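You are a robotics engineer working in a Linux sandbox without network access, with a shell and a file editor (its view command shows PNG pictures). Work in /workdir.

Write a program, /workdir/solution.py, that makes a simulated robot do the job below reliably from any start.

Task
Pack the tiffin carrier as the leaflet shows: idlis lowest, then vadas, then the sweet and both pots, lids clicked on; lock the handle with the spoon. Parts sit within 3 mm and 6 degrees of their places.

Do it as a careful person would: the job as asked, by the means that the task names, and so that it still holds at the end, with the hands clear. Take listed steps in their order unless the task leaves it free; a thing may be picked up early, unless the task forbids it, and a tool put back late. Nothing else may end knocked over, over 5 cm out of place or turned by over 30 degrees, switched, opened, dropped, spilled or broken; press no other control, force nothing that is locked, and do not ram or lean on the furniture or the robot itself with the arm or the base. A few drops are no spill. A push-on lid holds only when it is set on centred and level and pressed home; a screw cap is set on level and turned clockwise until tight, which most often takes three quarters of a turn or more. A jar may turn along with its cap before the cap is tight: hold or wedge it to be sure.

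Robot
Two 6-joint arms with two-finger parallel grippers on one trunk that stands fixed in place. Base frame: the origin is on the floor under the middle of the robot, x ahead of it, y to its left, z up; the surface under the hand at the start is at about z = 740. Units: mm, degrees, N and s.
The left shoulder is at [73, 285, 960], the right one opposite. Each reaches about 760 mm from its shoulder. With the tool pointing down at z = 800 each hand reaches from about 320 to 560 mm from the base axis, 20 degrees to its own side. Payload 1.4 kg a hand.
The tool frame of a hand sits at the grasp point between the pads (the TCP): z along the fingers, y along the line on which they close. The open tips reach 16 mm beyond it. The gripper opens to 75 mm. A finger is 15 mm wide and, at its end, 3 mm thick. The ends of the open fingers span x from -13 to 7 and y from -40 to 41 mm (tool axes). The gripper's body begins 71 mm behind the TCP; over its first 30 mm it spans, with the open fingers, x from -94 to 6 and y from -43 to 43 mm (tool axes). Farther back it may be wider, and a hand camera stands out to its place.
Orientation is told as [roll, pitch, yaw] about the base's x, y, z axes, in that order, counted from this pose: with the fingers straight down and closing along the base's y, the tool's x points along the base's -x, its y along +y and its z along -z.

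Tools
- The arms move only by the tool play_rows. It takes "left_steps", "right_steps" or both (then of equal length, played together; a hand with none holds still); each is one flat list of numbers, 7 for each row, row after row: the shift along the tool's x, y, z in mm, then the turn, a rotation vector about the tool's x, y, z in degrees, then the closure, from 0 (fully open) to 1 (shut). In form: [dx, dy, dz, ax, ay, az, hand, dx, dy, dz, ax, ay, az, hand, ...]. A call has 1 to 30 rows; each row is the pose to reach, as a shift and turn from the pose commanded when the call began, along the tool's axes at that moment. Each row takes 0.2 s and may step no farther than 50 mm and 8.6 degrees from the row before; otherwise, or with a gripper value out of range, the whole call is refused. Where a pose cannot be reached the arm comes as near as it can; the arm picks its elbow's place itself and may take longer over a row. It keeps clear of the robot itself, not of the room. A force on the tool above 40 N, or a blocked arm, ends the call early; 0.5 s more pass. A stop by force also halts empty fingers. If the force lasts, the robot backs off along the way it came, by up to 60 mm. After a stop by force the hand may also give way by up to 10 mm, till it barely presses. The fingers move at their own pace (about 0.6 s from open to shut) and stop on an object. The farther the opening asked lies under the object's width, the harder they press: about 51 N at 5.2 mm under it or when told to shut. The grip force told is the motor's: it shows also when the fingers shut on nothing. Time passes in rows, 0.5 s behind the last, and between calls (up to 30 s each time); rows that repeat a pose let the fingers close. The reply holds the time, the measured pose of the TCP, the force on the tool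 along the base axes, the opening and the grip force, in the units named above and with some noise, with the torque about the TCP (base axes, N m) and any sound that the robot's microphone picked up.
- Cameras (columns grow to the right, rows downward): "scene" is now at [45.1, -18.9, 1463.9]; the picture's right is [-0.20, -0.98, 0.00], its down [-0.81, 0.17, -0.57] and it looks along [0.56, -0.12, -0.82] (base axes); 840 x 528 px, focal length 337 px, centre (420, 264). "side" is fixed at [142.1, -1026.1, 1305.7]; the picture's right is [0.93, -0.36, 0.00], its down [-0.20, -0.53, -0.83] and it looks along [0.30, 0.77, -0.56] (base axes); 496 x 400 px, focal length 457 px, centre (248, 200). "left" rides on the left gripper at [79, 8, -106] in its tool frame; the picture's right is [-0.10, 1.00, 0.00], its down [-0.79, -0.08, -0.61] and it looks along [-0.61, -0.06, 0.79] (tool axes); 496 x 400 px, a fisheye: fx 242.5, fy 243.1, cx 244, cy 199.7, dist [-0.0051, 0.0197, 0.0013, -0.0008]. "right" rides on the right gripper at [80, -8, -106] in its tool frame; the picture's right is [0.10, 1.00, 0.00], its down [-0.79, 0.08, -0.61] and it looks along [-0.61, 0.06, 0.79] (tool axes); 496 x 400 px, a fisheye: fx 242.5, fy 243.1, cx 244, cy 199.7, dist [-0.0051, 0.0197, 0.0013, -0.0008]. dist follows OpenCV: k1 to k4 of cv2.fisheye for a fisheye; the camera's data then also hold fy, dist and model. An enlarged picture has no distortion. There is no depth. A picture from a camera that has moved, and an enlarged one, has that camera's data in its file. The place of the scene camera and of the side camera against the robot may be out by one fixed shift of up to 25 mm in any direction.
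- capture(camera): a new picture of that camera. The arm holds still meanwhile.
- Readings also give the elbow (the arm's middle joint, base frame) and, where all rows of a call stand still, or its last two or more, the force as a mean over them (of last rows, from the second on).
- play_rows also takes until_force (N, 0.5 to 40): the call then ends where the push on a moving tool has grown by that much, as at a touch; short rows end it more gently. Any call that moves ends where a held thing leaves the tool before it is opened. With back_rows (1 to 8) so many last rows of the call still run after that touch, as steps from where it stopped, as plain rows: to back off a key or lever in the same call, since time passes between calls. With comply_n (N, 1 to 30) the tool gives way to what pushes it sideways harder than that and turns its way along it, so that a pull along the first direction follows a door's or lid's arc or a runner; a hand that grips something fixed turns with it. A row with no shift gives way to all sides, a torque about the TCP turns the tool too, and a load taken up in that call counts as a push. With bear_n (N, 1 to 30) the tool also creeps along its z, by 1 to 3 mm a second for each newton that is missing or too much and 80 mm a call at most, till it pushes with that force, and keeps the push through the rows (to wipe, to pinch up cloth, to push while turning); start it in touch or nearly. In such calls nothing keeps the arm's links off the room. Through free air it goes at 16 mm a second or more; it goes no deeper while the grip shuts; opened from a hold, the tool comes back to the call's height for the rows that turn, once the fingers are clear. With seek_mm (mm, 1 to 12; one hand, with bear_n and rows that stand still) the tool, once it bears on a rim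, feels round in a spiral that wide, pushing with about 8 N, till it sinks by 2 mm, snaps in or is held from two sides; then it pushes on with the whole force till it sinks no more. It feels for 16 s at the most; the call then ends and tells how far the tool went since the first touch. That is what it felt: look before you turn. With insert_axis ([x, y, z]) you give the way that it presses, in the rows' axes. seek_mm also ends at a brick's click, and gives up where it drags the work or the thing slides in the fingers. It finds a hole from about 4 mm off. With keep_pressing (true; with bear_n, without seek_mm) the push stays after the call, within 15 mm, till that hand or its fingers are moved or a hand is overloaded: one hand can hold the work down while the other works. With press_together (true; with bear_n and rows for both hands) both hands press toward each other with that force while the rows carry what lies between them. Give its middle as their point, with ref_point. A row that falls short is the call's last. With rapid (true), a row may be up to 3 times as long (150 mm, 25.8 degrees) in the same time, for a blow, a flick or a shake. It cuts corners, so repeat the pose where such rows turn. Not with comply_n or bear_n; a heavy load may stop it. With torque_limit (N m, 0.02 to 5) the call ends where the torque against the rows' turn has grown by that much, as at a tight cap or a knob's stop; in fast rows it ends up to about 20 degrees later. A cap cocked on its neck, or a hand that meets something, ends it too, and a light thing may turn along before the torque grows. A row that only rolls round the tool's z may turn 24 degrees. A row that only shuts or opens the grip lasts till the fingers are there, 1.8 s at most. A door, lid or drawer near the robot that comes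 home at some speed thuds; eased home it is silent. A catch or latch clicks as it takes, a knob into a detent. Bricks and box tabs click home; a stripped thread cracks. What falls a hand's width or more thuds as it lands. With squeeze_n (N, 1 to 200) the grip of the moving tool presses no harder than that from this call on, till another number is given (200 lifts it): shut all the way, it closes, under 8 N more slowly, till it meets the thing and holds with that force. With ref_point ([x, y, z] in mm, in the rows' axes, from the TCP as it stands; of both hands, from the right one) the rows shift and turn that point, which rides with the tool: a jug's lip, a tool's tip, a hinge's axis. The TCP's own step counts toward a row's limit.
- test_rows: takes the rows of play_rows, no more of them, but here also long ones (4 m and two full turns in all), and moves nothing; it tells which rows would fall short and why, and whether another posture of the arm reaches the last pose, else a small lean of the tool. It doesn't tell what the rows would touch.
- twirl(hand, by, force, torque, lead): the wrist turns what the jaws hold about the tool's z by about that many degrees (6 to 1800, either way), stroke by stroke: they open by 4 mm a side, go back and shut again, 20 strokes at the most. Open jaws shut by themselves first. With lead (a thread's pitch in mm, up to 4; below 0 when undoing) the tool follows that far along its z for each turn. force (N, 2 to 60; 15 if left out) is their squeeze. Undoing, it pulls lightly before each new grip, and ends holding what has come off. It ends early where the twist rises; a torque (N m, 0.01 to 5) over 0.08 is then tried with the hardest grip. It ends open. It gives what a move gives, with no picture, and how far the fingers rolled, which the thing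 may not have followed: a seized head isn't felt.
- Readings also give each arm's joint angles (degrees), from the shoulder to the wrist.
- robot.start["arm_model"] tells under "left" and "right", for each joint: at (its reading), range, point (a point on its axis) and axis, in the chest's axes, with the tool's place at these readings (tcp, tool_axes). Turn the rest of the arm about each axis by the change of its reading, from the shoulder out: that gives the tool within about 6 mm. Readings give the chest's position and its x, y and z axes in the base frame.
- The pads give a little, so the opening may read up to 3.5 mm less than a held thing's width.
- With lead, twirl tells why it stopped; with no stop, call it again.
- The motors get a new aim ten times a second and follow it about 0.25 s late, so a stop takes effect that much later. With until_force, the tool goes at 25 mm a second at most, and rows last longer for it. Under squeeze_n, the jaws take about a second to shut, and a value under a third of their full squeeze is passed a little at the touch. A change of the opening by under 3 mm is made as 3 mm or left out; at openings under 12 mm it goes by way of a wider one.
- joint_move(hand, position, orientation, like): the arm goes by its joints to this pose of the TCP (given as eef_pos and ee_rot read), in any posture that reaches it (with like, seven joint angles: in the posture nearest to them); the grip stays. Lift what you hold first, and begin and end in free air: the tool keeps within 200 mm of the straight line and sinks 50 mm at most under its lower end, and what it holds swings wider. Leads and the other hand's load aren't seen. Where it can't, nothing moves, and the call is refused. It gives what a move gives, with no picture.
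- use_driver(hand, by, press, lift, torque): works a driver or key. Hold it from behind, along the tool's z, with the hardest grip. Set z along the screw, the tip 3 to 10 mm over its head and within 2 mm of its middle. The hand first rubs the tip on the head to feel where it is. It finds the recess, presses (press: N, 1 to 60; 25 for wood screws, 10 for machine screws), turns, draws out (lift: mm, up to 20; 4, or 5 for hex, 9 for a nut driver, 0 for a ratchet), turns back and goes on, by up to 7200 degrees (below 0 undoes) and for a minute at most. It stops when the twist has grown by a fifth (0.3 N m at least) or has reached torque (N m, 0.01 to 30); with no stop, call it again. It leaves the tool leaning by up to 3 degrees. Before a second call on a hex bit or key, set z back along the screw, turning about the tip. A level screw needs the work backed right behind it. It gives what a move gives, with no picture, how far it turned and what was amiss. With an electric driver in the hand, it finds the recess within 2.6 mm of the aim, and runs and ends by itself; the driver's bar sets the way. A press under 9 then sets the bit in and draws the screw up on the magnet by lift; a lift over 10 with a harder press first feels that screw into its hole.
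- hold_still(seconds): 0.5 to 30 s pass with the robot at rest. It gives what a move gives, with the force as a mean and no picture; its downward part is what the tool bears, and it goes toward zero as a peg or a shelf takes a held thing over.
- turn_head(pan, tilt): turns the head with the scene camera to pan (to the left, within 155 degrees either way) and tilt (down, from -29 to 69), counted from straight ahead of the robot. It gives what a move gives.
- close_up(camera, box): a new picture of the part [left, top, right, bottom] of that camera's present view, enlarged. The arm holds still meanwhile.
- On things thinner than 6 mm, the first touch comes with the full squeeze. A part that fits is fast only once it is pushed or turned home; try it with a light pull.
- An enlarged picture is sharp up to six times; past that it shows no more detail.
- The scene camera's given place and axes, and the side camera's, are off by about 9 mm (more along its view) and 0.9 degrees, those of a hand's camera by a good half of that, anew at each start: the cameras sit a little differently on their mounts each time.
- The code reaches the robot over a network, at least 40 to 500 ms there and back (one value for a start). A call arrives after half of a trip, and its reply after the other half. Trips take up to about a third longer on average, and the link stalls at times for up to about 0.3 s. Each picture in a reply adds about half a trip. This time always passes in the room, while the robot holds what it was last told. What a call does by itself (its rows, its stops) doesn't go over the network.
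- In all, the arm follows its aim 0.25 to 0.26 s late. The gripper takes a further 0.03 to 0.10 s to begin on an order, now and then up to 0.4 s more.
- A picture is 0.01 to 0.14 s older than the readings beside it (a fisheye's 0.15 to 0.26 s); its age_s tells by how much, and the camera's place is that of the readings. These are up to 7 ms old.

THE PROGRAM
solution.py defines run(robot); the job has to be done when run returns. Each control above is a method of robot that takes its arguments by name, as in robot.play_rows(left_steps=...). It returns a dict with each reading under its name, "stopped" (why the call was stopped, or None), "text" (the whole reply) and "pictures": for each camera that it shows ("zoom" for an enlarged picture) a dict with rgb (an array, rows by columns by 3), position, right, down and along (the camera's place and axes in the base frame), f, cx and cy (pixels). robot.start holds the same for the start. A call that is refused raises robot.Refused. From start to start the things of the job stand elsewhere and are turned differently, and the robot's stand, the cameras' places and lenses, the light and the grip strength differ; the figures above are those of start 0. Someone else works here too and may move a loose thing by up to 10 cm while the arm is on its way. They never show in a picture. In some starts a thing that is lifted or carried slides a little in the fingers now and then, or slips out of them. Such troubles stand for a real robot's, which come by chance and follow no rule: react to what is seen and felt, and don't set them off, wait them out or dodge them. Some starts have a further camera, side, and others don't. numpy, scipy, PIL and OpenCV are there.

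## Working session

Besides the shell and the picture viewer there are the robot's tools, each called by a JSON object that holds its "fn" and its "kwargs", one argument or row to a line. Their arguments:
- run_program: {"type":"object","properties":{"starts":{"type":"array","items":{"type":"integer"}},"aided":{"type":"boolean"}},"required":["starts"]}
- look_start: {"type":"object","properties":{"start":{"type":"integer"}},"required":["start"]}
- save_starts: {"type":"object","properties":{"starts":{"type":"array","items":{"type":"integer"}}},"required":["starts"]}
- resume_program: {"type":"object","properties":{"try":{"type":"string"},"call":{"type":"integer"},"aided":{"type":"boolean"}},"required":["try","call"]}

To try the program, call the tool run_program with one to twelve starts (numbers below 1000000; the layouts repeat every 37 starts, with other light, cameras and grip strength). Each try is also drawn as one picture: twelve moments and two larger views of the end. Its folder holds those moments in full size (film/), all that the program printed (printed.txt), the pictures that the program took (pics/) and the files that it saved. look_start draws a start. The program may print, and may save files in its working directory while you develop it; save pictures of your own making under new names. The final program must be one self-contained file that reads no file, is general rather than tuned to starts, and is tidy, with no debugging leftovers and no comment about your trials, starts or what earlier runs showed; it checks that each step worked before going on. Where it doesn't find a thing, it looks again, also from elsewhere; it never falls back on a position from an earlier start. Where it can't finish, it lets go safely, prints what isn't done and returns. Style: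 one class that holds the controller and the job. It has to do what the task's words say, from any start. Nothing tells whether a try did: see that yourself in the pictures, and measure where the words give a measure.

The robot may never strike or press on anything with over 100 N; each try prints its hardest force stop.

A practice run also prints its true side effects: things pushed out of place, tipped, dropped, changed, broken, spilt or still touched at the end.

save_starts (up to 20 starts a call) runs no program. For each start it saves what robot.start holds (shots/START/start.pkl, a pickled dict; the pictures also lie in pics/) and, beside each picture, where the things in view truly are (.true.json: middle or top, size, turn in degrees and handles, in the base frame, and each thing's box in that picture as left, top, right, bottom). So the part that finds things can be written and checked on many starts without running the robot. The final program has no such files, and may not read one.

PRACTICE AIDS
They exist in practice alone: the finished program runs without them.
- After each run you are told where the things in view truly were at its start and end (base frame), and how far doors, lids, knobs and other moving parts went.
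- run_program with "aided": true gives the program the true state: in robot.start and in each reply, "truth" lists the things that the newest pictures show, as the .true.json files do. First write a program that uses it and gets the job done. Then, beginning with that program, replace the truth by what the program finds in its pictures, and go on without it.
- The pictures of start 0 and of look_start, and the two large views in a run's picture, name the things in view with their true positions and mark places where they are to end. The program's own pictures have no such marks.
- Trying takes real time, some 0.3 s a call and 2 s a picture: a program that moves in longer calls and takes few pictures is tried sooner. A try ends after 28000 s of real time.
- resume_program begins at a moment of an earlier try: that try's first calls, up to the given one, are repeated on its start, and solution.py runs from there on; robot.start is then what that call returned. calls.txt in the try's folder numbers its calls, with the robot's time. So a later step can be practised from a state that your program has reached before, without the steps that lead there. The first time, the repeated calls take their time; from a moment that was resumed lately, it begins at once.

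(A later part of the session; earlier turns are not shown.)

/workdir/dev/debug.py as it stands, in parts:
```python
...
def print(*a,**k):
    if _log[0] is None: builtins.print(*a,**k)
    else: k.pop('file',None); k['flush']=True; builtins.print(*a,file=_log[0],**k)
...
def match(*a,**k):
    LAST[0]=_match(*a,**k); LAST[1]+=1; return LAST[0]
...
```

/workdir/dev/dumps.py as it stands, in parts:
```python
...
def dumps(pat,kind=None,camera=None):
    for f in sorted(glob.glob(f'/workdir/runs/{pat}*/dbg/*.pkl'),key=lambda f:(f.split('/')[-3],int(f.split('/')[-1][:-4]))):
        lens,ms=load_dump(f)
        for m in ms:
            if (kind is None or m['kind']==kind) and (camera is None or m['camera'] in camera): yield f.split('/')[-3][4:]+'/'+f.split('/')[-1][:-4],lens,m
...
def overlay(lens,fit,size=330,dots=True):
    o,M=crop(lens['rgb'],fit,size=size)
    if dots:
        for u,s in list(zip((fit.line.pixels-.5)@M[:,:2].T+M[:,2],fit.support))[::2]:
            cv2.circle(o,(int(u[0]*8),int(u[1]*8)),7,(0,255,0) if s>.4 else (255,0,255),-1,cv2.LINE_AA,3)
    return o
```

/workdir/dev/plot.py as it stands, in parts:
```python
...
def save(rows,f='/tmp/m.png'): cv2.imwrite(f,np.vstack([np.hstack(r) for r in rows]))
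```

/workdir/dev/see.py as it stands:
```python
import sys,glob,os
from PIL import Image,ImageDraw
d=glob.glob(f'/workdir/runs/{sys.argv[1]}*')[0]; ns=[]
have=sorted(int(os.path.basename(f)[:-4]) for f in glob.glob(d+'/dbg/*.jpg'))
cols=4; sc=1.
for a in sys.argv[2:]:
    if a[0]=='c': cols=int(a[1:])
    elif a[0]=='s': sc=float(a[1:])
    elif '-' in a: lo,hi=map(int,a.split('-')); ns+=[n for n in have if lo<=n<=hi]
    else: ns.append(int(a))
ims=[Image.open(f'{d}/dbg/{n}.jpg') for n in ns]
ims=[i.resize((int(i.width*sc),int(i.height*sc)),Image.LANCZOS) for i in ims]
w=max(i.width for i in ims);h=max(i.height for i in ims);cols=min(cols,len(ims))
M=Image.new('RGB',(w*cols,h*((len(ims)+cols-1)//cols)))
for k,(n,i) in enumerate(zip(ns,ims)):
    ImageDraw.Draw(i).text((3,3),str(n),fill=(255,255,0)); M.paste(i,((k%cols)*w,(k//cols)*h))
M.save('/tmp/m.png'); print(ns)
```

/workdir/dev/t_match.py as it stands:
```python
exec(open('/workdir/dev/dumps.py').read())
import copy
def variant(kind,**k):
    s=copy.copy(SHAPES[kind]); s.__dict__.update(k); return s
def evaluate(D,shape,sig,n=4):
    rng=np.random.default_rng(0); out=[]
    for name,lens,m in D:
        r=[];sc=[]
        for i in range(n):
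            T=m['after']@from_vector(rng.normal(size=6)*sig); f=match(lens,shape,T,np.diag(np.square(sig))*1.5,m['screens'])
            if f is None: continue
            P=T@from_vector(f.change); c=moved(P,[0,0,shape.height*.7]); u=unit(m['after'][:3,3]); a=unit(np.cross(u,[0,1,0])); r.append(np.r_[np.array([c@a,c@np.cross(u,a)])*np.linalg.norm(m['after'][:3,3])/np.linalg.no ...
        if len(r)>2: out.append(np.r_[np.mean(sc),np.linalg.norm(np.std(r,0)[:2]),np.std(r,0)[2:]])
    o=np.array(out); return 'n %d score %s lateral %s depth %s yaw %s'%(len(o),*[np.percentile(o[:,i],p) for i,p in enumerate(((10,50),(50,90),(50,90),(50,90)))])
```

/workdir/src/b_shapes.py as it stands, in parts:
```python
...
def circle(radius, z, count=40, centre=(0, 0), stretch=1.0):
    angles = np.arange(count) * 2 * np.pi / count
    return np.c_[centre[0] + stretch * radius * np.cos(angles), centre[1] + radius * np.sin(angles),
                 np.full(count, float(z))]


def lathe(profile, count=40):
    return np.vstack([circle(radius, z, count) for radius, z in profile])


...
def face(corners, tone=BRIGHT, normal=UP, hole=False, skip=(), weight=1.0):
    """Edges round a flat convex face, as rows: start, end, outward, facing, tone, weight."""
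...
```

```bash
cd /workdir; grep -n "pot[01] \|laddoo0 " runs/023_start10/log.txt | grep "~" | awk '{print $2,$3,$4,$5,$7,$9,$11}' | tr '\n' ';' | cut -c1-6000
```

```text
~22 s pot0 ok1 0.98 1.00 3;~23 s pot1 ok1 0.97 1.00 3;~26 s laddoo0 ok1 0.97 1.00 2;~31 l laddoo0 ok1 0.85 0.85 8;~40 l laddoo0 ok1 0.68 0.77 2;~49 r laddoo0 ok1 0.81 0.78 3;~49 r pot0 ok1 0.84 1.00 4;~53 r laddoo0 ok1 0.85 1.00 2;~58 r pot0 ok1 0.87 0.72 7;~211 s pot0 ok1 0.99 1.00 0;~215 s laddoo0 ok1 0.97 1.00 0;~212 s pot1 ok1 0.98 1.00 0;~409 l laddoo0 ok1 0.71 0.80 4;~412 l laddoo0 ok2 0.50 0.90 8;~423 s laddoo0 ok1 0.97 1.00 0;~438 s pot0 ok1 0.99 1.00 0;~442 s laddoo0 ok1 0.97 1.00 0;~439 s pot1 ok1 0.98 1.00 0;~446 l laddoo0 ok1 0.66 0.88 2;~448 l laddoo0 ok2 0.44 0.96 1;~454 l laddoo0 REJ2 0.25 0.87 0;~458 l laddoo0 REJ2 0.31 0.68 2;~462 l laddoo0 REJ2 0.33 0.73 2;~469 l laddoo0 REJ2 0.23 0.83 0;~479 l laddoo0 ok2 0.56 0.76 1;~485 r laddoo0 ok2 0.50 0.85 3;~490 r laddoo0 REJ2 0.32 0.99 1;~495 r laddoo0 REJ2 0.25 0.88 1;~497 r laddoo0 REJ2 0.32 0.85 3;~501 r laddoo0 REJ2 0.31 1.00 2;~507 r laddoo0 REJ2 0.25 0.89 1;~509 r laddoo0 REJ2 0.22 0.90 1;~521 r laddoo0 ok1 0.79 0.63 0;~527 l laddoo0 ok2 0.63 0.64 3;~530 l laddoo0 REJ2 0.12 0.55 1;~537 l laddoo0 REJ2 0.32 1.00 2;~539 l laddoo0 REJ2 0.23 0.52 3;~543 l laddoo0 REJ2 0.27 0.55 4;~550 l laddoo0 REJ2 0.21 0.66 1;~560 l laddoo0 ok1 0.81 1.00 1;~566 r pot0 ok1 0.97 1.00 0;~568 r pot0 ok1 0.95 1.00 8;~573 r pot0 ok1 0.85 0.94 1;~576 r pot0 REJ2 0.09 0.45 5;~576 r laddoo0 ok2 0.68 0.64 0;~579 r pot0 REJ2 0.23 0.93 4;~579 r laddoo0 ok2 0.53 0.78 4;~585 r pot0 ok1 0.74 0.94 0;~585 r laddoo0 ok2 0.84 0.40 3;~588 r pot0 ok1 0.77 0.94 0;~588 r laddoo0 ok1 0.81 0.44 4;~597 r pot0 ok1 0.78 1.00 3;~597 r laddoo0 ok1 0.64 0.87 13;~600 r pot0 ok1 0.97 1.00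 2;~602 r pot0 ok1 0.97 1.00 7;~607 r pot0 REJ2 0.20 0.94 6;~609 r pot0 REJ2 0.15 0.53 6;~609 r laddoo0 ok2 0.61 0.38 1;~612 r pot0 REJ2 0.19 0.52 7;~612 r laddoo0 ok2 0.50 0.80 3;~617 r pot0 ok1 0.72 0.97 1;~617 r laddoo0 ok2 0.72 0.54 1;~628 r pot0 ok1 0.80 1.00 2;~628 r laddoo0 ok1 0.70 0.87 7;~631 r pot0 ok1 0.98 1.00 2;~634 r pot0 ok1 0.97 1.00 3;~638 r pot0 REJ2 0.10 0.71 9;~640 r pot0 REJ2 0.23 0.95 4;~640 r laddoo0 ok2 0.67 0.43 1;~643 r pot0 REJ2 0.25 0.95 3;~643 r laddoo0 ok2 0.59 0.70 2;~649 r pot0 ok2 0.61 0.95 1;~649 r laddoo0 ok1 0.67 0.47 5;~660 r pot0 ok1 0.77 1.00 2;~660 r laddoo0 ok1 0.65 0.85 1;~664 r pot1 ok1 0.95 1.00 5;~667 r pot1 ok1 0.94 1.00 2;~673 r pot1 ok1 0.65 0.91 3;~676 r pot1 ok2 0.55 0.91 0;~676 r pot0 ok1 0.72 0.47 1;~676 r laddoo0 ok2 0.53 0.62 1;~680 r pot1 ok2 0.59 0.91 0;~680 r pot0 ok1 0.86 0.24 1;~680 r laddoo0 REJ2 0.46 0.07 1;~685 r pot1 ok1 0.69 0.91 0;~685 r pot0 ok1 0.84 0.34 10;~685 r laddoo0 REJ2 0.62 0.20 1;~694 r pot1 ok2 0.58 1.00 0;~694 r pot0 ok1 0.87 1.00 0;~694 r laddoo0 ok1 0.70 0.90 0;~707 r pot0 ok2 0.90 1.00 1;~707 r pot1 ok2 0.95 1.00 1;~707 r laddoo0 ok2 0.57 0.83 0;~710 r pot0 ok1 0.68 1.00 8;~710 r pot1 ok1 0.90 1.00 10;~710 r laddoo0 ok2 0.57 0.76 1;~714 r pot0 ok1 0.74 1.00 3;~714 r pot1 ok1 0.95 1.00 2;~714 r laddoo0 ok2 0.57 0.83 1;~719 r pot0 ok2 0.63 0.50 7;~719 r pot1 ok1 0.92 1.00 6;~719 r laddoo0 ok2 0.54 0.75 0;~723 r pot0 ok1 0.66 0.45 6;~723 r pot1 ok2 0.80 1.00 4;~723 r laddoo0 ok2 0.67 0.63 6;
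```

```bash
cd /workdir; python dev/see.py 023_start10 448 454 469 479 566 573 579 588 597 676 685 694 s0.75 c4
```

```text
[448, 454, 469, 479, 566, 573, 579, 588, 597, 676, 685, 694]
```

View /tmp/m.png

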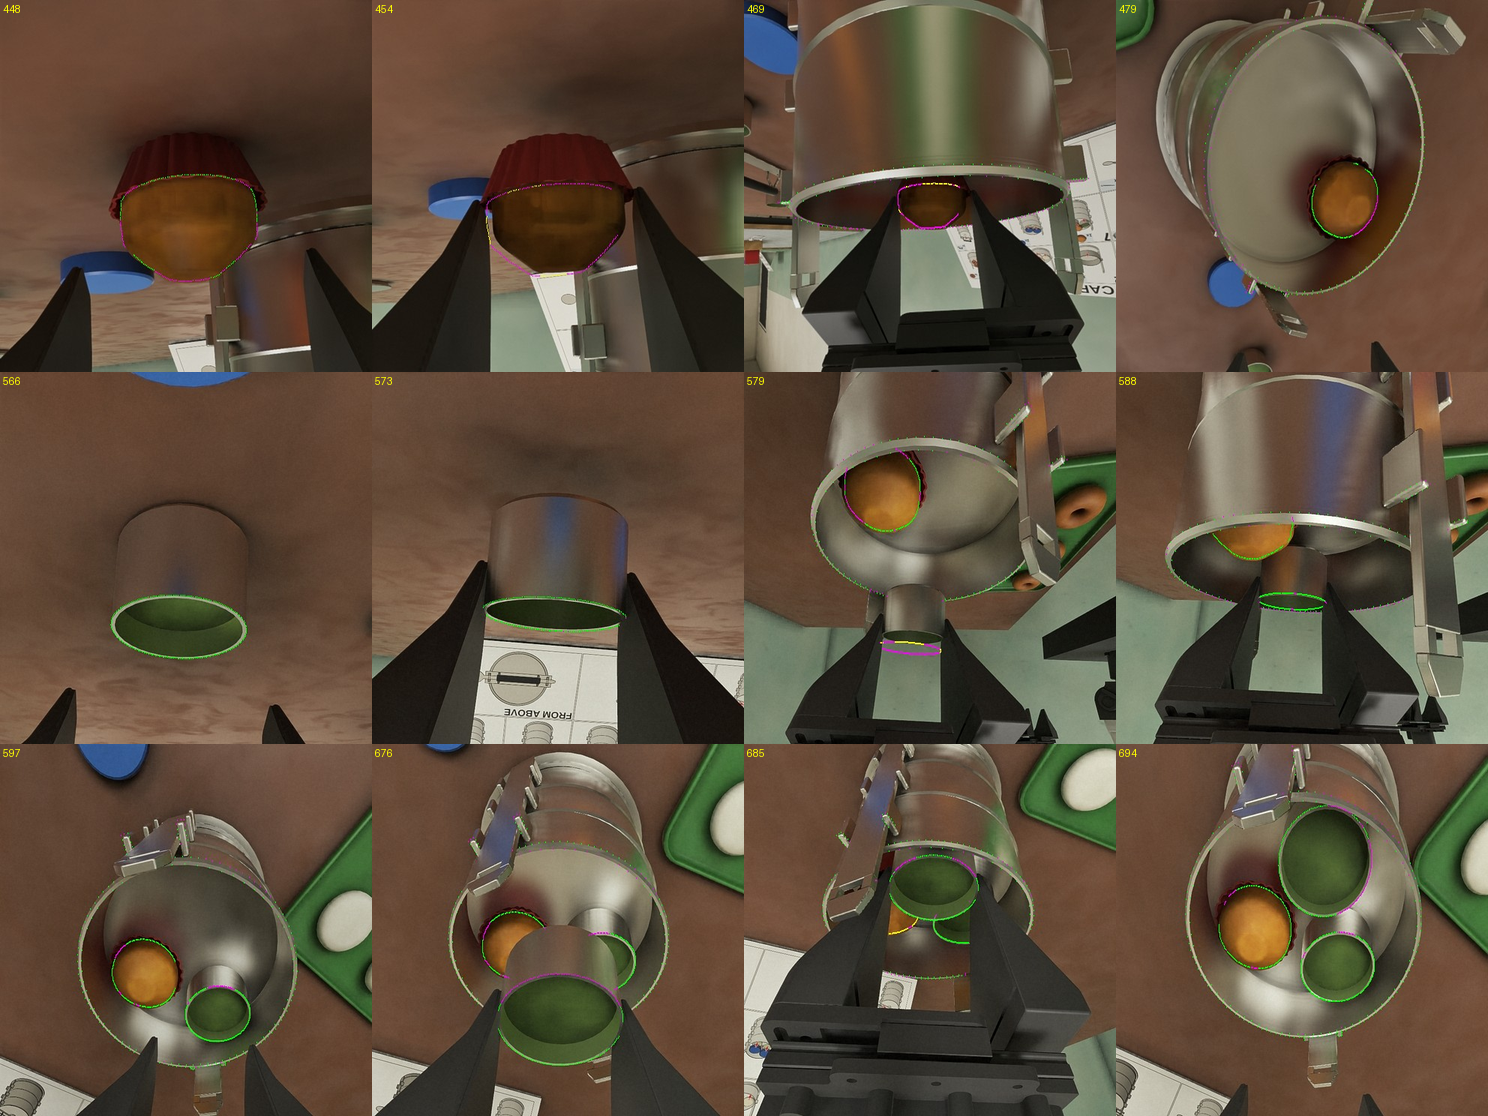

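```bash
cd /workdir; cat > dev/t_pot.py <<'EOF'
exec(open('/workdir/dev/t_match.py').read())
D=[d for d in dumps('023_start10','pot',('left','right'))]
held=[d for d in D if np.linalg.norm(d[2]['T'][:3,3])<150 and abs(d[2]['T'][0,3])<30]
print(len(D),len(held))
GREEN=np.array([0.4,-0.1,0.5])
V={'old':SHAPES['pot'],
 'body':variant('pot',bodies=[(lathe([(20.6,0),(21,1),(21,28)]),EITHER,0.7)],off_tone=0.7),
 'body+in':variant('pot',bodies=[(lathe([(20.6,0),(21,1),(21,28)]),EITHER,0.7)],off_tone=0.7,edges=np.vstack([face(circle(21.6,29.6)),face(circle(19.7,29.8),hole=True)])),
 'in':variant('pot',off_tone=0.7,edges=np.vstack([face(circle(21.6,29.6)),face(circle(19.7,29.8),hole=True)])),
}
for k,s in V.items():
    print(k,'all ',evaluate(D[::2],s,np.array([1.5,1.5,1.5,2,2,1])))
    print(k,'held',evaluate(held,s,np.array([1.5,1.5,1.5,2,2,1])))
ims=[]
for name,lens,m in [d for d in D if d[0].split('/')[1] in ('566','573','579','588','597','607','676','685','694','600')]:
    f=match(lens,V['body+in'],m['T'],m['prior']+np.diag([2,2,2,5,5,1.])**2,m['screens'])
    if f: o=overlay(lens,f,size=370); cv2.putText(o,f"{name[-3:]} {f.score:.2f} {f.change.round(1)}",(3,14),0,0.42,(255,255,0)); ims.append(o)
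ims=ims[:12]; ims+= [ims[0]*0]*(12-len(ims))
Image.fromarray(np.vstack([np.hstack(ims[i:i+4]) for i in (0,4,8)])).save('/tmp/m.png')
EOF
python dev/t_pot.py
```

```text
45 2
old all  n 23 score [0.27 0.85] lateral [0.09 3.16] depth [1.01 1.81] yaw [0.69 1.23]
old held n 2 score [0.35 0.58] lateral [0.47 0.78] depth [1.78 2.  ] yaw [0.5  0.68]
body all  n 23 score [0.52 0.71] lateral [0.18 0.41] depth [0.93 1.36] yaw [0.68 1.26]
body held n 2 score [0.54 0.58] lateral [0.21 0.36] depth [1.31 1.83] yaw [0.5  0.67]
body+in all  n 23 score [0.6 0.7] lateral [0.21 0.57] depth [0.84 1.47] yaw [0.7  1.22]
body+in held n 2 score [0.62 0.68] lateral [0.15 0.25] depth [0.95 1.44] yaw [0.51 0.69]
in all  n 23 score [0.71 0.8 ] lateral [0.2  0.54] depth [0.81 1.54] yaw [0.7  1.23]
in held n 2 score [0.74 0.8 ] lateral [0.2  0.26] depth [1.49 1.54] yaw [0.52 0.71]
```

View /tmp/m.png

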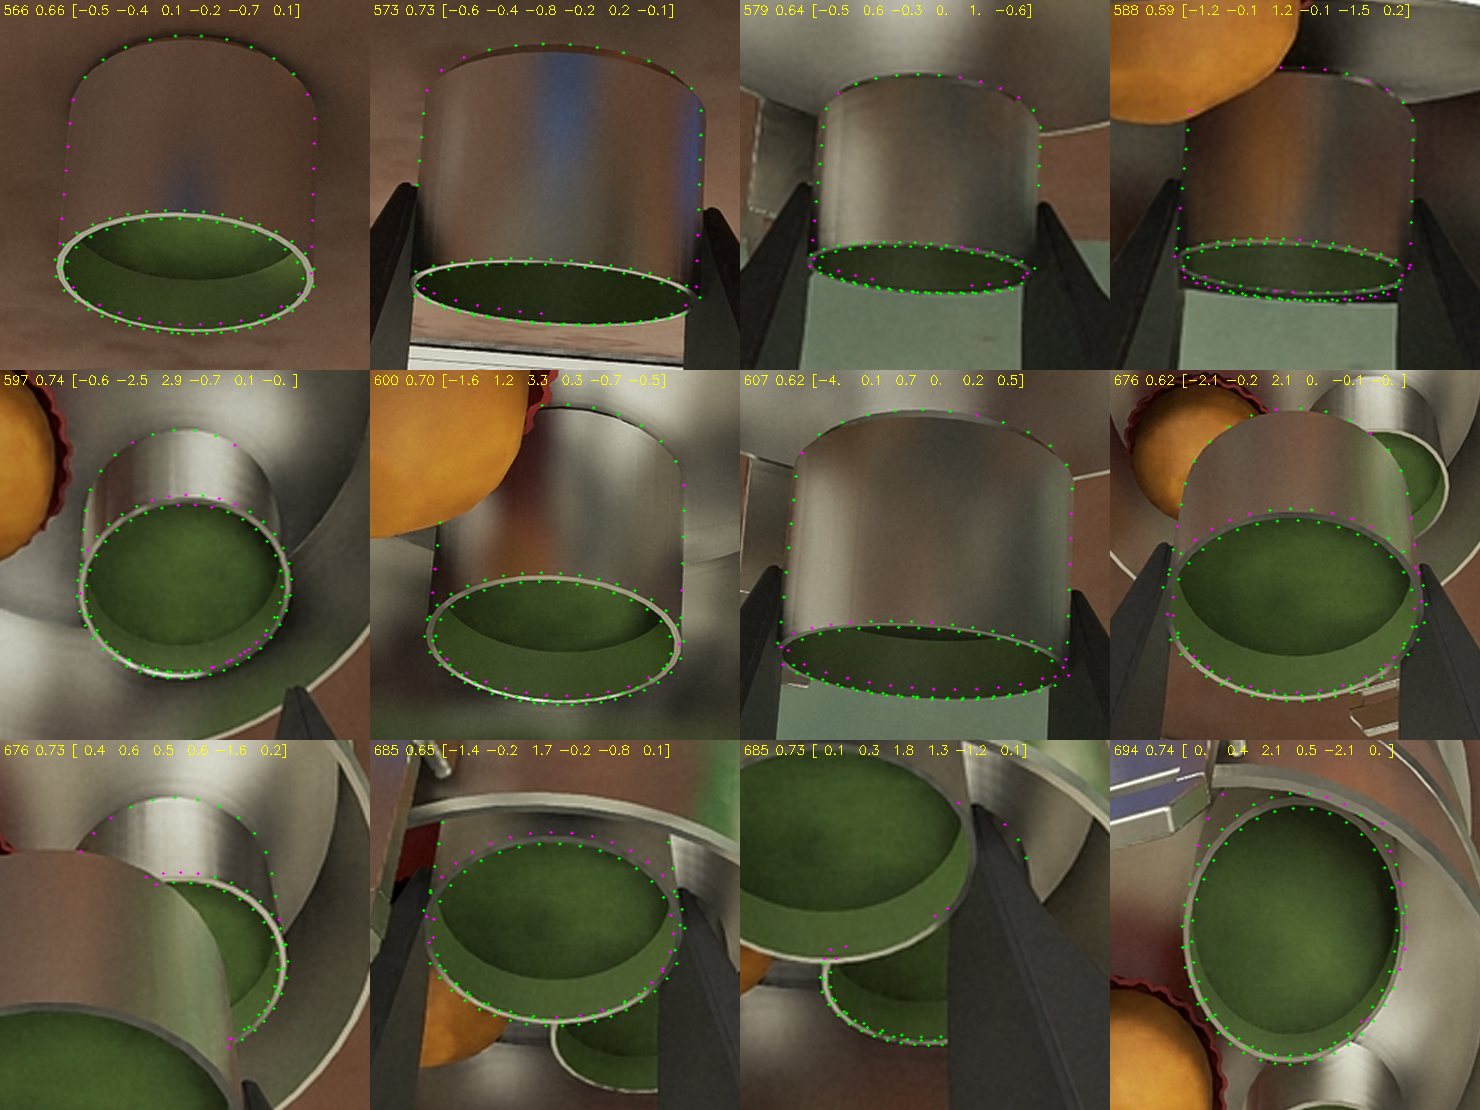

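```bash
cd /workdir; grep -n "chutney\|orange\|fried" src/e_survey.py; cat > dev/t_pot.py <<'EOF'
exec(open('/workdir/dev/t_match.py').read())
D=[d for d in dumps('023_start10','pot',('left','right'))]
GREY=np.array([0.4,-0.1,0.6])
for ro,ri,z,tone,w in ((21.6,19.7,29.7,BRIGHT,.7),(21.2,20.1,29.9,BRIGHT,.7),(21.2,20.1,29.9,GREY,.7),(21.1,19.9,29.9,GREY,.7),(21.3,19.9,29.9,GREY,.5),(21.3,20.2,29.9,GREY,.5)):
    s=variant('pot',bodies=[(lathe([(20.2,0),(21,1),(21,28)]),EITHER,w)],off_tone=0.7,growth=0.15,edges=np.vstack([face(circle(ro,z)),face(circle(ri,z),tone,hole=True)]))
    print(ro,ri,z,tone,evaluate(D,s,np.array([1.5,1.5,1.5,2,2,1])))
EOF
python dev/t_pot.py
cat > dev/t_lad.py <<'EOF'
exec(open('/workdir/dev/t_match.py').read())
D=[d for d in dumps('023_start10','laddoo',('left','right'))]
ims=[]
ball=lathe([(19.5, 14), (20, 19), (19.3, 25.5), (14.5, 30.5), (8, 35.5)])
s=variant('laddoo',off_tone=0.8,bodies=[(ball,YELLOW,1),(lathe([(18.5,0),(23.4,16)]),np.array([0.3,-0.6,-0.3]),1)])
for name,lens,m in [d for d in D if d[0].split('/')[1] in ('409','446','448','454','458','479','490','495','521','560','597','694')]:
    f=match(lens,s,m['T'],m['prior']+np.diag([2,2,2,3,3,1.])**2,m['screens'])
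    if f: o=overlay(lens,f,size=370); o=np.clip(o*1.5,0,255).astype(np.uint8); cv2.putText(o,f"{name[-3:]} {f.score:.2f} {f.change.round(1)}",(3,14),0,0.42,(255,255,0)); ims.append(o)
ims=ims[:12]; ims+= [ims[0]*0]*(12-len(ims))
Image.fromarray(np.vstack([np.hstack(ims[i:i+4]) for i in (0,4,8)])).save('/tmp/m.png')
EOF
python dev/t_lad.py
```

```text
8:           ("green", (62, 128, 58)), ("chutney", (78, 104, 46)), ("orange", (236, 160, 52)), ("orange", (205, 132, 36)),
9:           ("fried", (160, 92, 40)), ("fried", (178, 120, 66)))
10:ALIKE = {"green": ("green", "chutney"), "chutney": ("green", "chutney")}
21.6 19.7 29.7 [0.1 0.4 0.5] n 45 score [0.56 0.68] lateral [0.12 0.43] depth [0.54 1.39] yaw [0.66 1.15]
21.2 20.1 29.9 [0.1 0.4 0.5] n 45 score [0.57 0.74] lateral [0.1  0.64] depth [0.5  1.37] yaw [0.65 1.1 ]
21.2 20.1 29.9 [ 0.4 -0.1  0.6] n 45 score [0.58 0.74] lateral [0.09 0.58] depth [0.5  1.35] yaw [0.65 1.1 ]
21.1 19.9 29.9 [ 0.4 -0.1  0.6] n 45 score [0.57 0.71] lateral [0.13 0.51] depth [0.54 1.35] yaw [0.66 1.1 ]
21.3 19.9 29.9 [ 0.4 -0.1  0.6] n 45 score [0.58 0.75] lateral [0.12 0.6 ] depth [0.55 1.46] yaw [0.65 1.11]
21.3 20.2 29.9 [ 0.4 -0.1  0.6] n 45 score [0.58 0.74] lateral [0.1  0.78] depth [0.62 1.42] yaw [0.66 1.11]
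```

View /tmp/m.png

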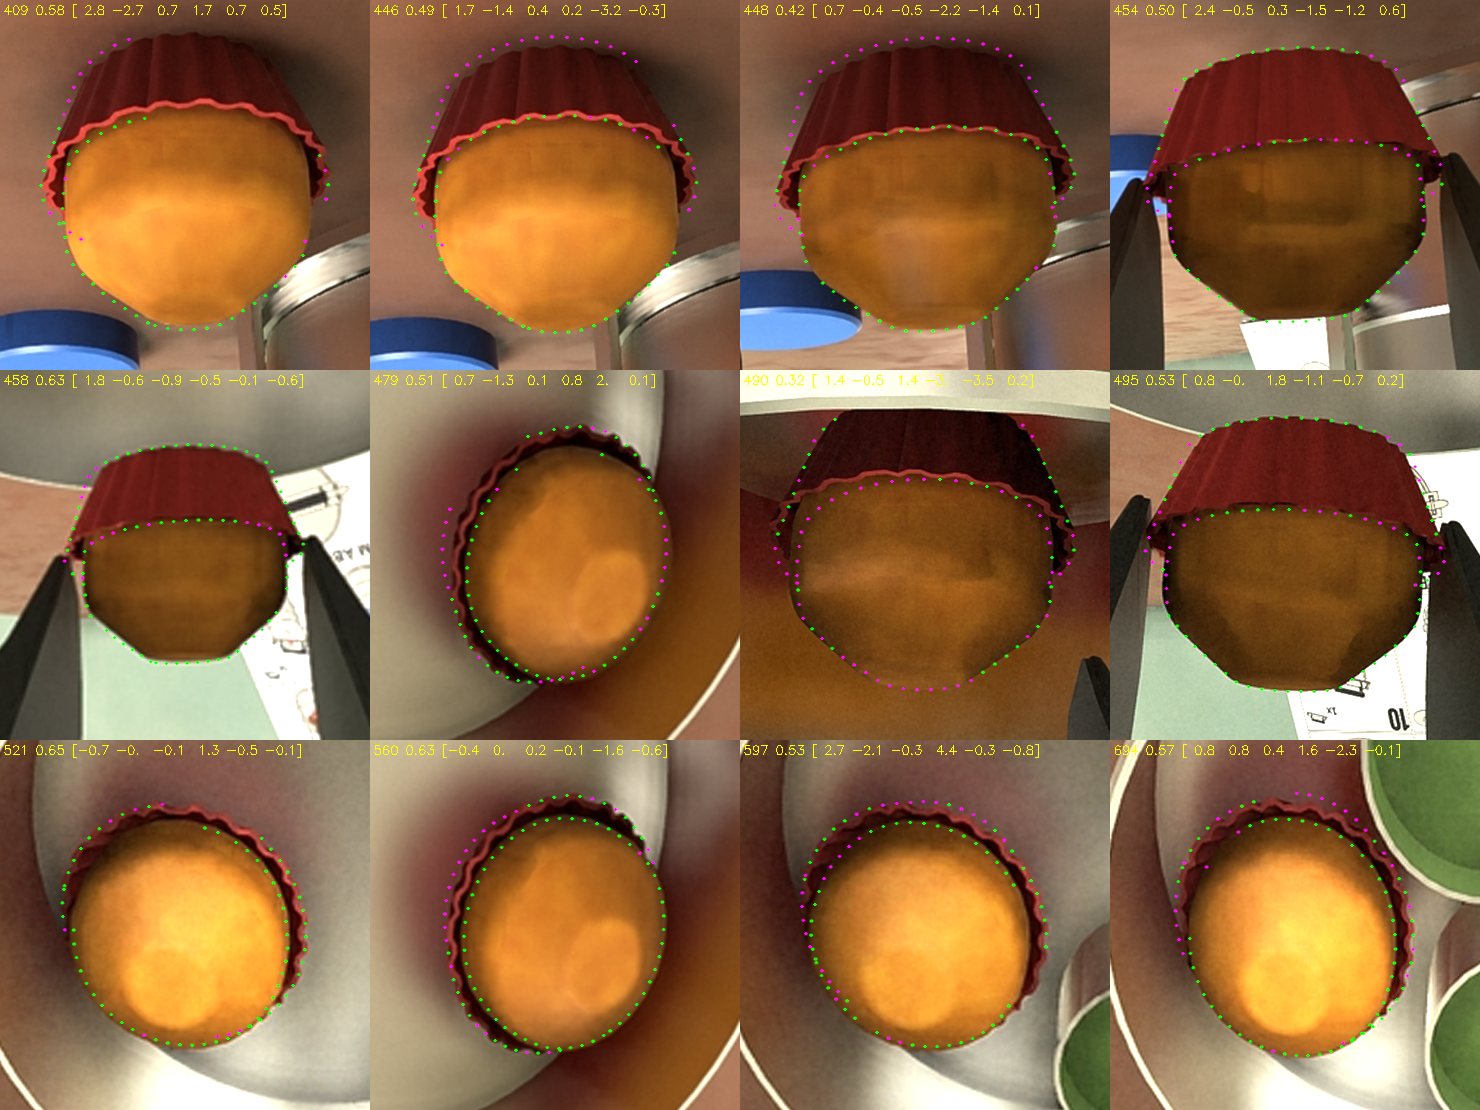

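```bash
cd /workdir; cat > dev/t_lad.py <<'EOF'
exec(open('/workdir/dev/t_match.py').read())
D=[d for d in dumps('023_start10','laddoo',('left','right'))]
D=D[::1]
def shape(rb=17.5,rr=23,zr=16,r1=19.8,r2=14.5,z2=30.5,r3=8,z3=35.5,off=0.8,tone=(0.3,-0.6,-0.3),w=1,ytone=YELLOW):
    ball=lathe([(19.5, 14.5), (r1, 19), (r1-.7, 25.5), (r2, z2), (r3, z3)])
    return variant('laddoo',off_tone=off,growth=0.35,bodies=[(ball,np.array(ytone),1),(lathe([(rb,0),(rr,zr)]),np.array(tone),w)])
from multiprocessing import Pool
def f(k): return k,evaluate(D,shape(**k),np.array([1.5,1.5,1.5,2,2,1]),n=3)
with Pool(4) as p:
  for k,r in p.map(f,[{},dict(rb=16.8),dict(rr=22.4),dict(rr=23.5),dict(r1=20.5),dict(z3=36.2),dict(z3=35),dict(r2=15.5),dict(tone=(-.2,-.7,-.4)),dict(tone=(0,0,0)),dict(off=1),dict(ytone=(0.3,0.8,-0.5)),dict(zr=15),dict(w=.6),dict(r1=20.5,r2=15.5,rb=17,tone=(-.2,-.7,-.4))]): print(k,r)
EOF
OMP_NUM_THREADS=1 python dev/t_lad.py; nproc
```

```text
{} n 50 score [0.44 0.62] lateral [0.14 0.42] depth [0.86 1.37] yaw [0.55 1.16]
{'rb': 16.8} n 50 score [0.43 0.63] lateral [0.12 0.53] depth [0.87 1.48] yaw [0.56 1.15]
{'rr': 22.4} n 50 score [0.43 0.6 ] lateral [0.13 0.51] depth [0.69 1.82] yaw [0.56 1.14]
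{'rr': 23.5} n 50 score [0.44 0.57] lateral [0.13 0.42] depth [0.84 1.45] yaw [0.55 1.17]
{'r1': 20.5} n 50 score [0.43 0.6 ] lateral [0.16 0.51] depth [0.84 1.44] yaw [0.55 1.15]
{'z3': 36.2} n 50 score [0.41 0.6 ] lateral [0.13 0.48] depth [0.78 1.4 ] yaw [0.55 1.16]
{'z3': 35} n 50 score [0.43 0.62] lateral [0.14 0.5 ] depth [0.86 1.46] yaw [0.55 1.16]
{'r2': 15.5} n 50 score [0.43 0.6 ] lateral [0.15 0.38] depth [0.78 1.43] yaw [0.55 1.18]
{'tone': (-0.2, -0.7, -0.4)} n 50 score [0.47 0.61] lateral [0.14 0.59] depth [0.84 1.62] yaw [0.57 1.14]
{'tone': (0, 0, 0)} n 50 score [0.45 0.59] lateral [0.19 0.75] depth [0.83 1.46] yaw [0.58 1.17]
{'off': 1} n 50 score [0.5  0.66] lateral [0.14 0.55] depth [0.89 1.48] yaw [0.56 1.16]
{'ytone': (0.3, 0.8, -0.5)} n 50 score [0.45 0.62] lateral [0.17 0.42] depth [0.87 1.54] yaw [0.55 1.14]
{'zr': 15} n 50 score [0.45 0.62] lateral [0.12 0.4 ] depth [0.81 1.42] yaw [0.57 1.19]
{'w': 0.6} n 50 score [0.46 0.62] lateral [0.11 0.5 ] depth [0.79 1.45] yaw [0.56 1.17]
{'r1': 20.5, 'r2': 15.5, 'rb': 17, 'tone': (-0.2, -0.7, -0.4)} n 50 score [0.45 0.61] lateral [0.16 0.47] depth [0.87 1.52] yaw [0.58 1.2 ]
2
```

```bash
cd /workdir; ls dev; grep -n "something is in the way" -B14 runs/023_start0/log.txt | cut -c1-200 | head -60; grep -n "something is in the way" -B8 runs/023_start7/log.txt | cut -c1-200 | head -40; sed -n 95,150p src/a_geometry.py
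```

```text
__pycache__
batch.py
cal0.py
core.py
core0.py
debug.py
dim.json
dim2.json
dumps.py
edit.py
exp009.py
fitfinger.py
fr1.py
fr2.py
fr3.py
fr4.py
fr5.py
fr6.py
fric.py
go.py
kin.py
kinfit.py
kinfit2.py
layout0.pkl
layout10.pkl
layout11.pkl
layout13.pkl
layout16.pkl
layout17.pkl
layout18.pkl
layout3.pkl
layout5.pkl
layout7.pkl
layout8.pkl
layout9.pkl
leaf.py
leaflet.png
lg
mock.py
ortho0.py
outl.py
over.py
plot.py
poses.pkl
replay.py
see.py
shapes0.py
show.py
solids0.py
study.py
study2.py
study3.py
study4.py
study5.py
t_direct.py
t_direct2.py
t_grip.py
t_lad.py
t_match.py
t_plan.py
t_pot.py
t_push.py
t_rec.py
t_spoon.py
t_trav.py
x1.py
x2.py
610-      #510 travel left to [-51 392 -162 -89 26 8] miss 3.2
611-      ~511 l vada1 ok1 sc 0.62 sh 1.00 su 0 ch [0.5 -0.2 -0.1 -0.1 -0.2 -0.0] pr [1.5 1.7 1.3]
612-      #514 reach left 10.6>0.4 in 3 off [0.3 0.1 -0.4] lead [2.6 -1.6 1.3 -0.1 -0.4 0.2] F [1.1 0.5 -0.7]
613-      ~515 l vada1 ok2 sc 0.60 sh 1.00 su 1 ch [-0.1 0.2 -0.2 -0.0 -0.0 0.0] pr [0.9 0.7 0.9]
614-      #517 reach left 12.7>0.9 in 2 off [0.0 0.9 -0.6] lead [3.0 -1.3 1.4 -0.1 -0.4 0.2] F [0.2 -0.5 -0.6]
615-   #518 STOPPED play_rows: stopped in row 2 (left hand): the held thing left the tool; the commanded pose is now the measured one
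616-   #518 TEXT stopped in row 2 (left hand): the held thing left the tool; the commanded pose is now the measured one
617-      #519 gap left 46 {'squeeze_n': 200} -> 45.4 F 6.5
618-      ~521 l vada1 ok2 sc 0.58 sh 0.92 su 3 ch [-0.4 0.5 -0.9 0.7 -2.1 0.1] pr [1.6 0.9 1.1]
619-  #521 taken True in hand off [0.3 0.2 -1.9 0.2 -2.1 -0.3]
620-      #523 travel left to [-50 557 -84 17 24 8] miss 22.1
621-      ~524 l tin2 ok1 sc 0.70 sh 0.73 su 1 ch [-0.3 0.6 0.6 0.1 0.1 -0.1] pr [2.0 1.9 1.6]
622-      ~524 l vada1 REJ2 sc 0.31 sh 0.93 su 0 ch [1.7 0.2 -1.2 0.6 -0.3 -0.0] pr [1.1 0.2 0.8]
623-      #527 reach left 19.7>3.9 in 2 off [-3.2 0.7 2.0] lead [3.0 -1.3 1.4 -0.1 -0.4 0.2] F [1.7 -3.1 -0.5]
624:   TROUBLE something is in the way of the vada @ <module>/run/debug_run/attempt/push_in/set_in
625:the first vada: something is in the way of the vada
265-      #181 gap left 13 {'squeeze_n': 200} -> 13.2 F 0.0
266-      #183 travel left to [-52 578 -134 -2 42 12] miss 44.7
267-      ~184 l tin1 ok1 sc 0.73 sh 0.63 su 2 ch [-1.5 1.7 0.6 0.2 0.0 0.4] pr [2.2 1.8 1.7]
268-      ~184 l idli1 ok1 sc 0.62 sh 1.00 su 5 ch [0.1 -0.4 0.0 0.0 0.0 0.1] pr [0.3 0.3 0.4]
269-      #187 reach left 1.7>1.5 in 2 off [-0.5 -1.1 1.4] lead [0.1 -1.1 1.1 -0.2 -0.1 0.0] F [-0.1 1.7 -0.1]
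270-      ~188 l tin1 ok1 sc 0.68 sh 0.90 su 2 ch [0.4 -0.2 0.7 0.1 0.1 -0.1] pr [1.1 1.2 1.2]
271-      ~188 l idli1 ok1 sc 0.64 sh 1.00 su 10 ch [-0.1 -0.2 0.2 -0.1 -0.0 -0.0] pr [0.3 0.2 0.3]
272-      #191 reach left 4.4>4.5 in 2 off [-2.0 2.0 -5.8] lead [0.1 -1.1 1.1 -0.2 -0.1 0.0] F [-0.7 0.0 0.9]
273:   TROUBLE something is in the way of the fingers beside the idli @ <module>/run/debug_run/attempt/push_in/push
274:the first idli: something is in the way of the fingers beside the idli

HANDS = ("left", "right")
SHOULDER = {"left": np.array([60.0, 300.0, 960.0]), "right": np.array([60.0, -300.0, 960.0])}
SHOULDER_OUT, UPPER_ARM, FOREARM, WRIST_LINK, FOREARM_BEND = 20.0, 264.0, 252.25, 74.0, 13.76
WRIST_TO_TCP = np.array([44.0, 0.0, 166.3])
TOOL_DOWN = np.diag([-1.0, 1.0, -1.0])
FULL_GAP = 75.0
# Joints: swing, shoulder, elbow, wrist pitch, wrist side tilt, roll.
JOINT_LOW = np.array([-140.0, -88.0, FOREARM_BEND + 7, -80.0, -88.0, -118.0])
JOINT_HIGH = np.array([140.0, 118.0, 175.0, 80.0, 88.0, 118.0])
LEAD_LIMIT = np.array([3, 3, 7, 2, 2, 2])
SHAKE = np.outer([1, -0.8, 0.6, -0.45, 0.3, -0.15, 0], [0.4, 1.2, -0.8, 0.5, -0.5, 0.5])


def arm_chain(q):
    """The tool's pose, a point on each joint's axis, and the axes."""
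    out, side = along(q[0]), along(q[0] + 90)
    rises = np.array([90 - q[1], 90 + FOREARM_BEND - q[1] - q[2], 90 - q[1] - q[2] - q[3]]) * DEG
    points = [0 * out, SHOULDER_OUT * out]
    for length, rise in zip((UPPER_ARM, FOREARM, WRIST_LINK), rises):
        points.append(points[-1] + length * (np.cos(rise) * out + np.sin(rise) * UP))
    link = turn(2, q[0]) @ turn(1, q[1] + q[2] + q[3] - 180)
    R = link @ turn(0, q[4]) @ TOOL_DOWN @ turn(2, q[5])
    return (pose(points[-1] + R @ WRIST_TO_TCP, R), np.array(points + points[-1:]),
            np.array([UP, side, side, side, link[:, 0], R[:, 2]]))


def joints_for(T):
    """Joint angles for a tool pose; beyond reach the elbow's angle comes out below its range."""
    wrist = T[:3, 3] - T[:3, :3] @ WRIST_TO_TCP
    swing = heading(wrist)
    R = turn(2, -swing) @ T[:3, :3]
    tilt, side = np.arctan2(R[0, 2], -R[2, 2]) / DEG, np.arcsin(np.clip(R[1, 2], -1, 1)) / DEG
    roll = heading((turn(1, -tilt) @ turn(0, side) @ TOOL_DOWN).T @ R[:, 0])
    out = np.hypot(*wrist[:2]) - SHOULDER_OUT - WRIST_LINK * np.sin(tilt * DEG)
    up = wrist[2] + WRIST_LINK * np.cos(tilt * DEG)
    cosine = (out ** 2 + up ** 2 - UPPER_ARM ** 2 - FOREARM ** 2) / (2 * UPPER_ARM * FOREARM)
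    bend = np.arccos(np.clip(cosine, -1, 1))
    shoulder = 90 - (np.arctan2(up, out) + np.arctan2(
        FOREARM * np.sin(bend), UPPER_ARM + FOREARM * np.cos(bend))) / DEG
    elbow = bend / DEG + FOREARM_BEND
    return np.array([swing, shoulder, elbow, 180 - tilt - shoulder - elbow, side, roll])


def joint_margin(q):
    return min((q - JOINT_LOW).min(), (JOINT_HIGH - q).min())


def aimed(yaw, tilt, side=0.0):
    """Tool axes: the fingers tilted from straight down toward the heading yaw, and sideways."""
    return turn(2, yaw) @ turn(1, -tilt) @ turn(0, side) @ TOOL_DOWN


def to_polar(T):
    """A tool pose as azimuth, radius, height, yaw against the azimuth, tilt and side tilt."""
    R, azimuth = T[:3, :3] @ TOOL_DOWN, heading(T[:3, 3])
```

```bash
cd /workdir; python - <<'EOF'
import re,glob,numpy as np
for d in sorted(glob.glob('runs/023*')):
    R=[]
    for l in open(d+'/log.txt'):
        m=re.search(r'reach (\w+) ([\d.]+)>([\d.]+) in (\d+) off \[(.*?)\] lead \[(.*?)\]',l)
        if m: R.append((m[1],float(m[2]),float(m[3]),int(m[4]),np.array(m[5].split(),float),np.array(m[6].split(),float)))
    for h in ('left','right'):
        r=[x for x in R if x[0]==h]
        if not r: continue
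        print(d[-7:],h,len(r),'calls',np.bincount([x[3] for x in r]),'final',np.percentile([x[2] for x in r],(50,75,90,97)).round(1),'one-call miss',np.percentile([x[2] for x in r if x[3]==1],(50,90)).round(1),'lead sd',np.std([x[5] for x in r],0).round(1),'mean',np.mean([x[5] for x in r],0).round(1))
EOF
sed -n 1,60p dev/fric.py
```

```text
_start0 left 48 calls [ 0 28 11  9] final [0.8 1.  1.5 2. ] one-call miss [0.7 1.3] lead sd [0.7 0.5 0.9 0.1 0.1 0.1] mean [ 0.9 -1.   1.8 -0.2 -0.2  0. ]
_start0 right 35 calls [ 0 17  4 14] final [0.8 1.6 3.  5.5] one-call miss [0.6 3.2] lead sd [1.6 1.2 1.7 0.3 0.4 0.2] mean [ 0.4  0.7  2.3  0.2 -0.4  0. ]
start10 left 31 calls [ 0  9  9 13] final [1.  1.6 2.  3.1] one-call miss [0.9 1.5] lead sd [0.8 0.8 1.6 0.3 0.3 0.1] mean [ 1.2 -1.6  3.2 -0.5 -0.6 -0.1]
start10 right 98 calls [ 0 38 23 37] final [1.1 1.5 3.  7.9] one-call miss [1.  1.6] lead sd [0.9 0.7 1.4 0.2 0.3 0.1] mean [ 0.6  1.4  2.9  0.4 -0.4  0.1]
start11 left 32 calls [ 0 13  7 12] final [1.  1.7 2.7 5.9] one-call miss [0.8 1.3] lead sd [0.9 1.  2.2 0.5 0.4 0.1] mean [ 1.1 -1.7  3.7 -0.6 -0.6 -0.1]
start11 right 126 calls [ 0 66 29 31] final [0.7 1.  1.5 2.1] one-call miss [0.7 1.5] lead sd [0.7 0.8 1.  0.2 0.2 0.1] mean [ 0.6  0.6  2.   0.3 -0.2  0. ]
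_start7 left 54 calls [ 0 22 14 18] final [0.9 1.3 1.6 2.5] one-call miss [0.8 1.4] lead sd [0.5 0.6 1.  0.1 0.1 0.1] mean [ 0.2 -0.7  1.1 -0.2 -0.1 -0. ]
_start7 right 24 calls [ 0 12  4  8] final [1.  1.3 1.7 2.8] one-call miss [0.8 1.4] lead sd [1.  1.  1.8 0.3 0.2 0.1] mean [ 1.1  1.1  2.1  0.4 -0.3 -0. ]
import sys; sys.path.insert(0,'/workdir/dev')
exec(open('/workdir/dev/kinfit.py').read().split('arms=[')[0])
for run in ('009_start1','009_start2','009_start4','009_start6','004_start0'):
    L=[e for e in pickle.load(open(f'/workdir/runs/{run}/log.pkl','rb')) if e['kind'] in('go','jm')]
    for h in HANDS:
        M=[e for e in L if e['h']==h]
        if len(M)<10: continue
        qc=np.array([joints_for(h,e['cmd']) for e in M]); qr=np.array([joints_for(h,read_pose(e['r'],h)) for e in M]); tau=np.array([torques(h,q) for q in qr])
        dq=np.diff(qc,axis=0); er=(qr-qc)[1:]; tau=tau[1:]; s=''
        for j in range(6):
            ok=np.abs(dq[:,j])>2
            if ok.sum()<5: continue
            A=np.c_[np.sign(dq[ok,j]),np.ones(ok.sum()),tau[ok,j]*(j>0)]; x=np.linalg.lstsq(A,er[ok,j],rcond=None)[0]
            s+=f' | {x[0]:.2f} {x[1]:.2f} {x[2]:.2f} ~{np.std(A@x-er[ok,j]):.2f}'
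        print(run[4:],h[0],s)
    if run=='004_start0':
        for a,b in list(zip(dq,er))[-26:]: print(a,b)
```

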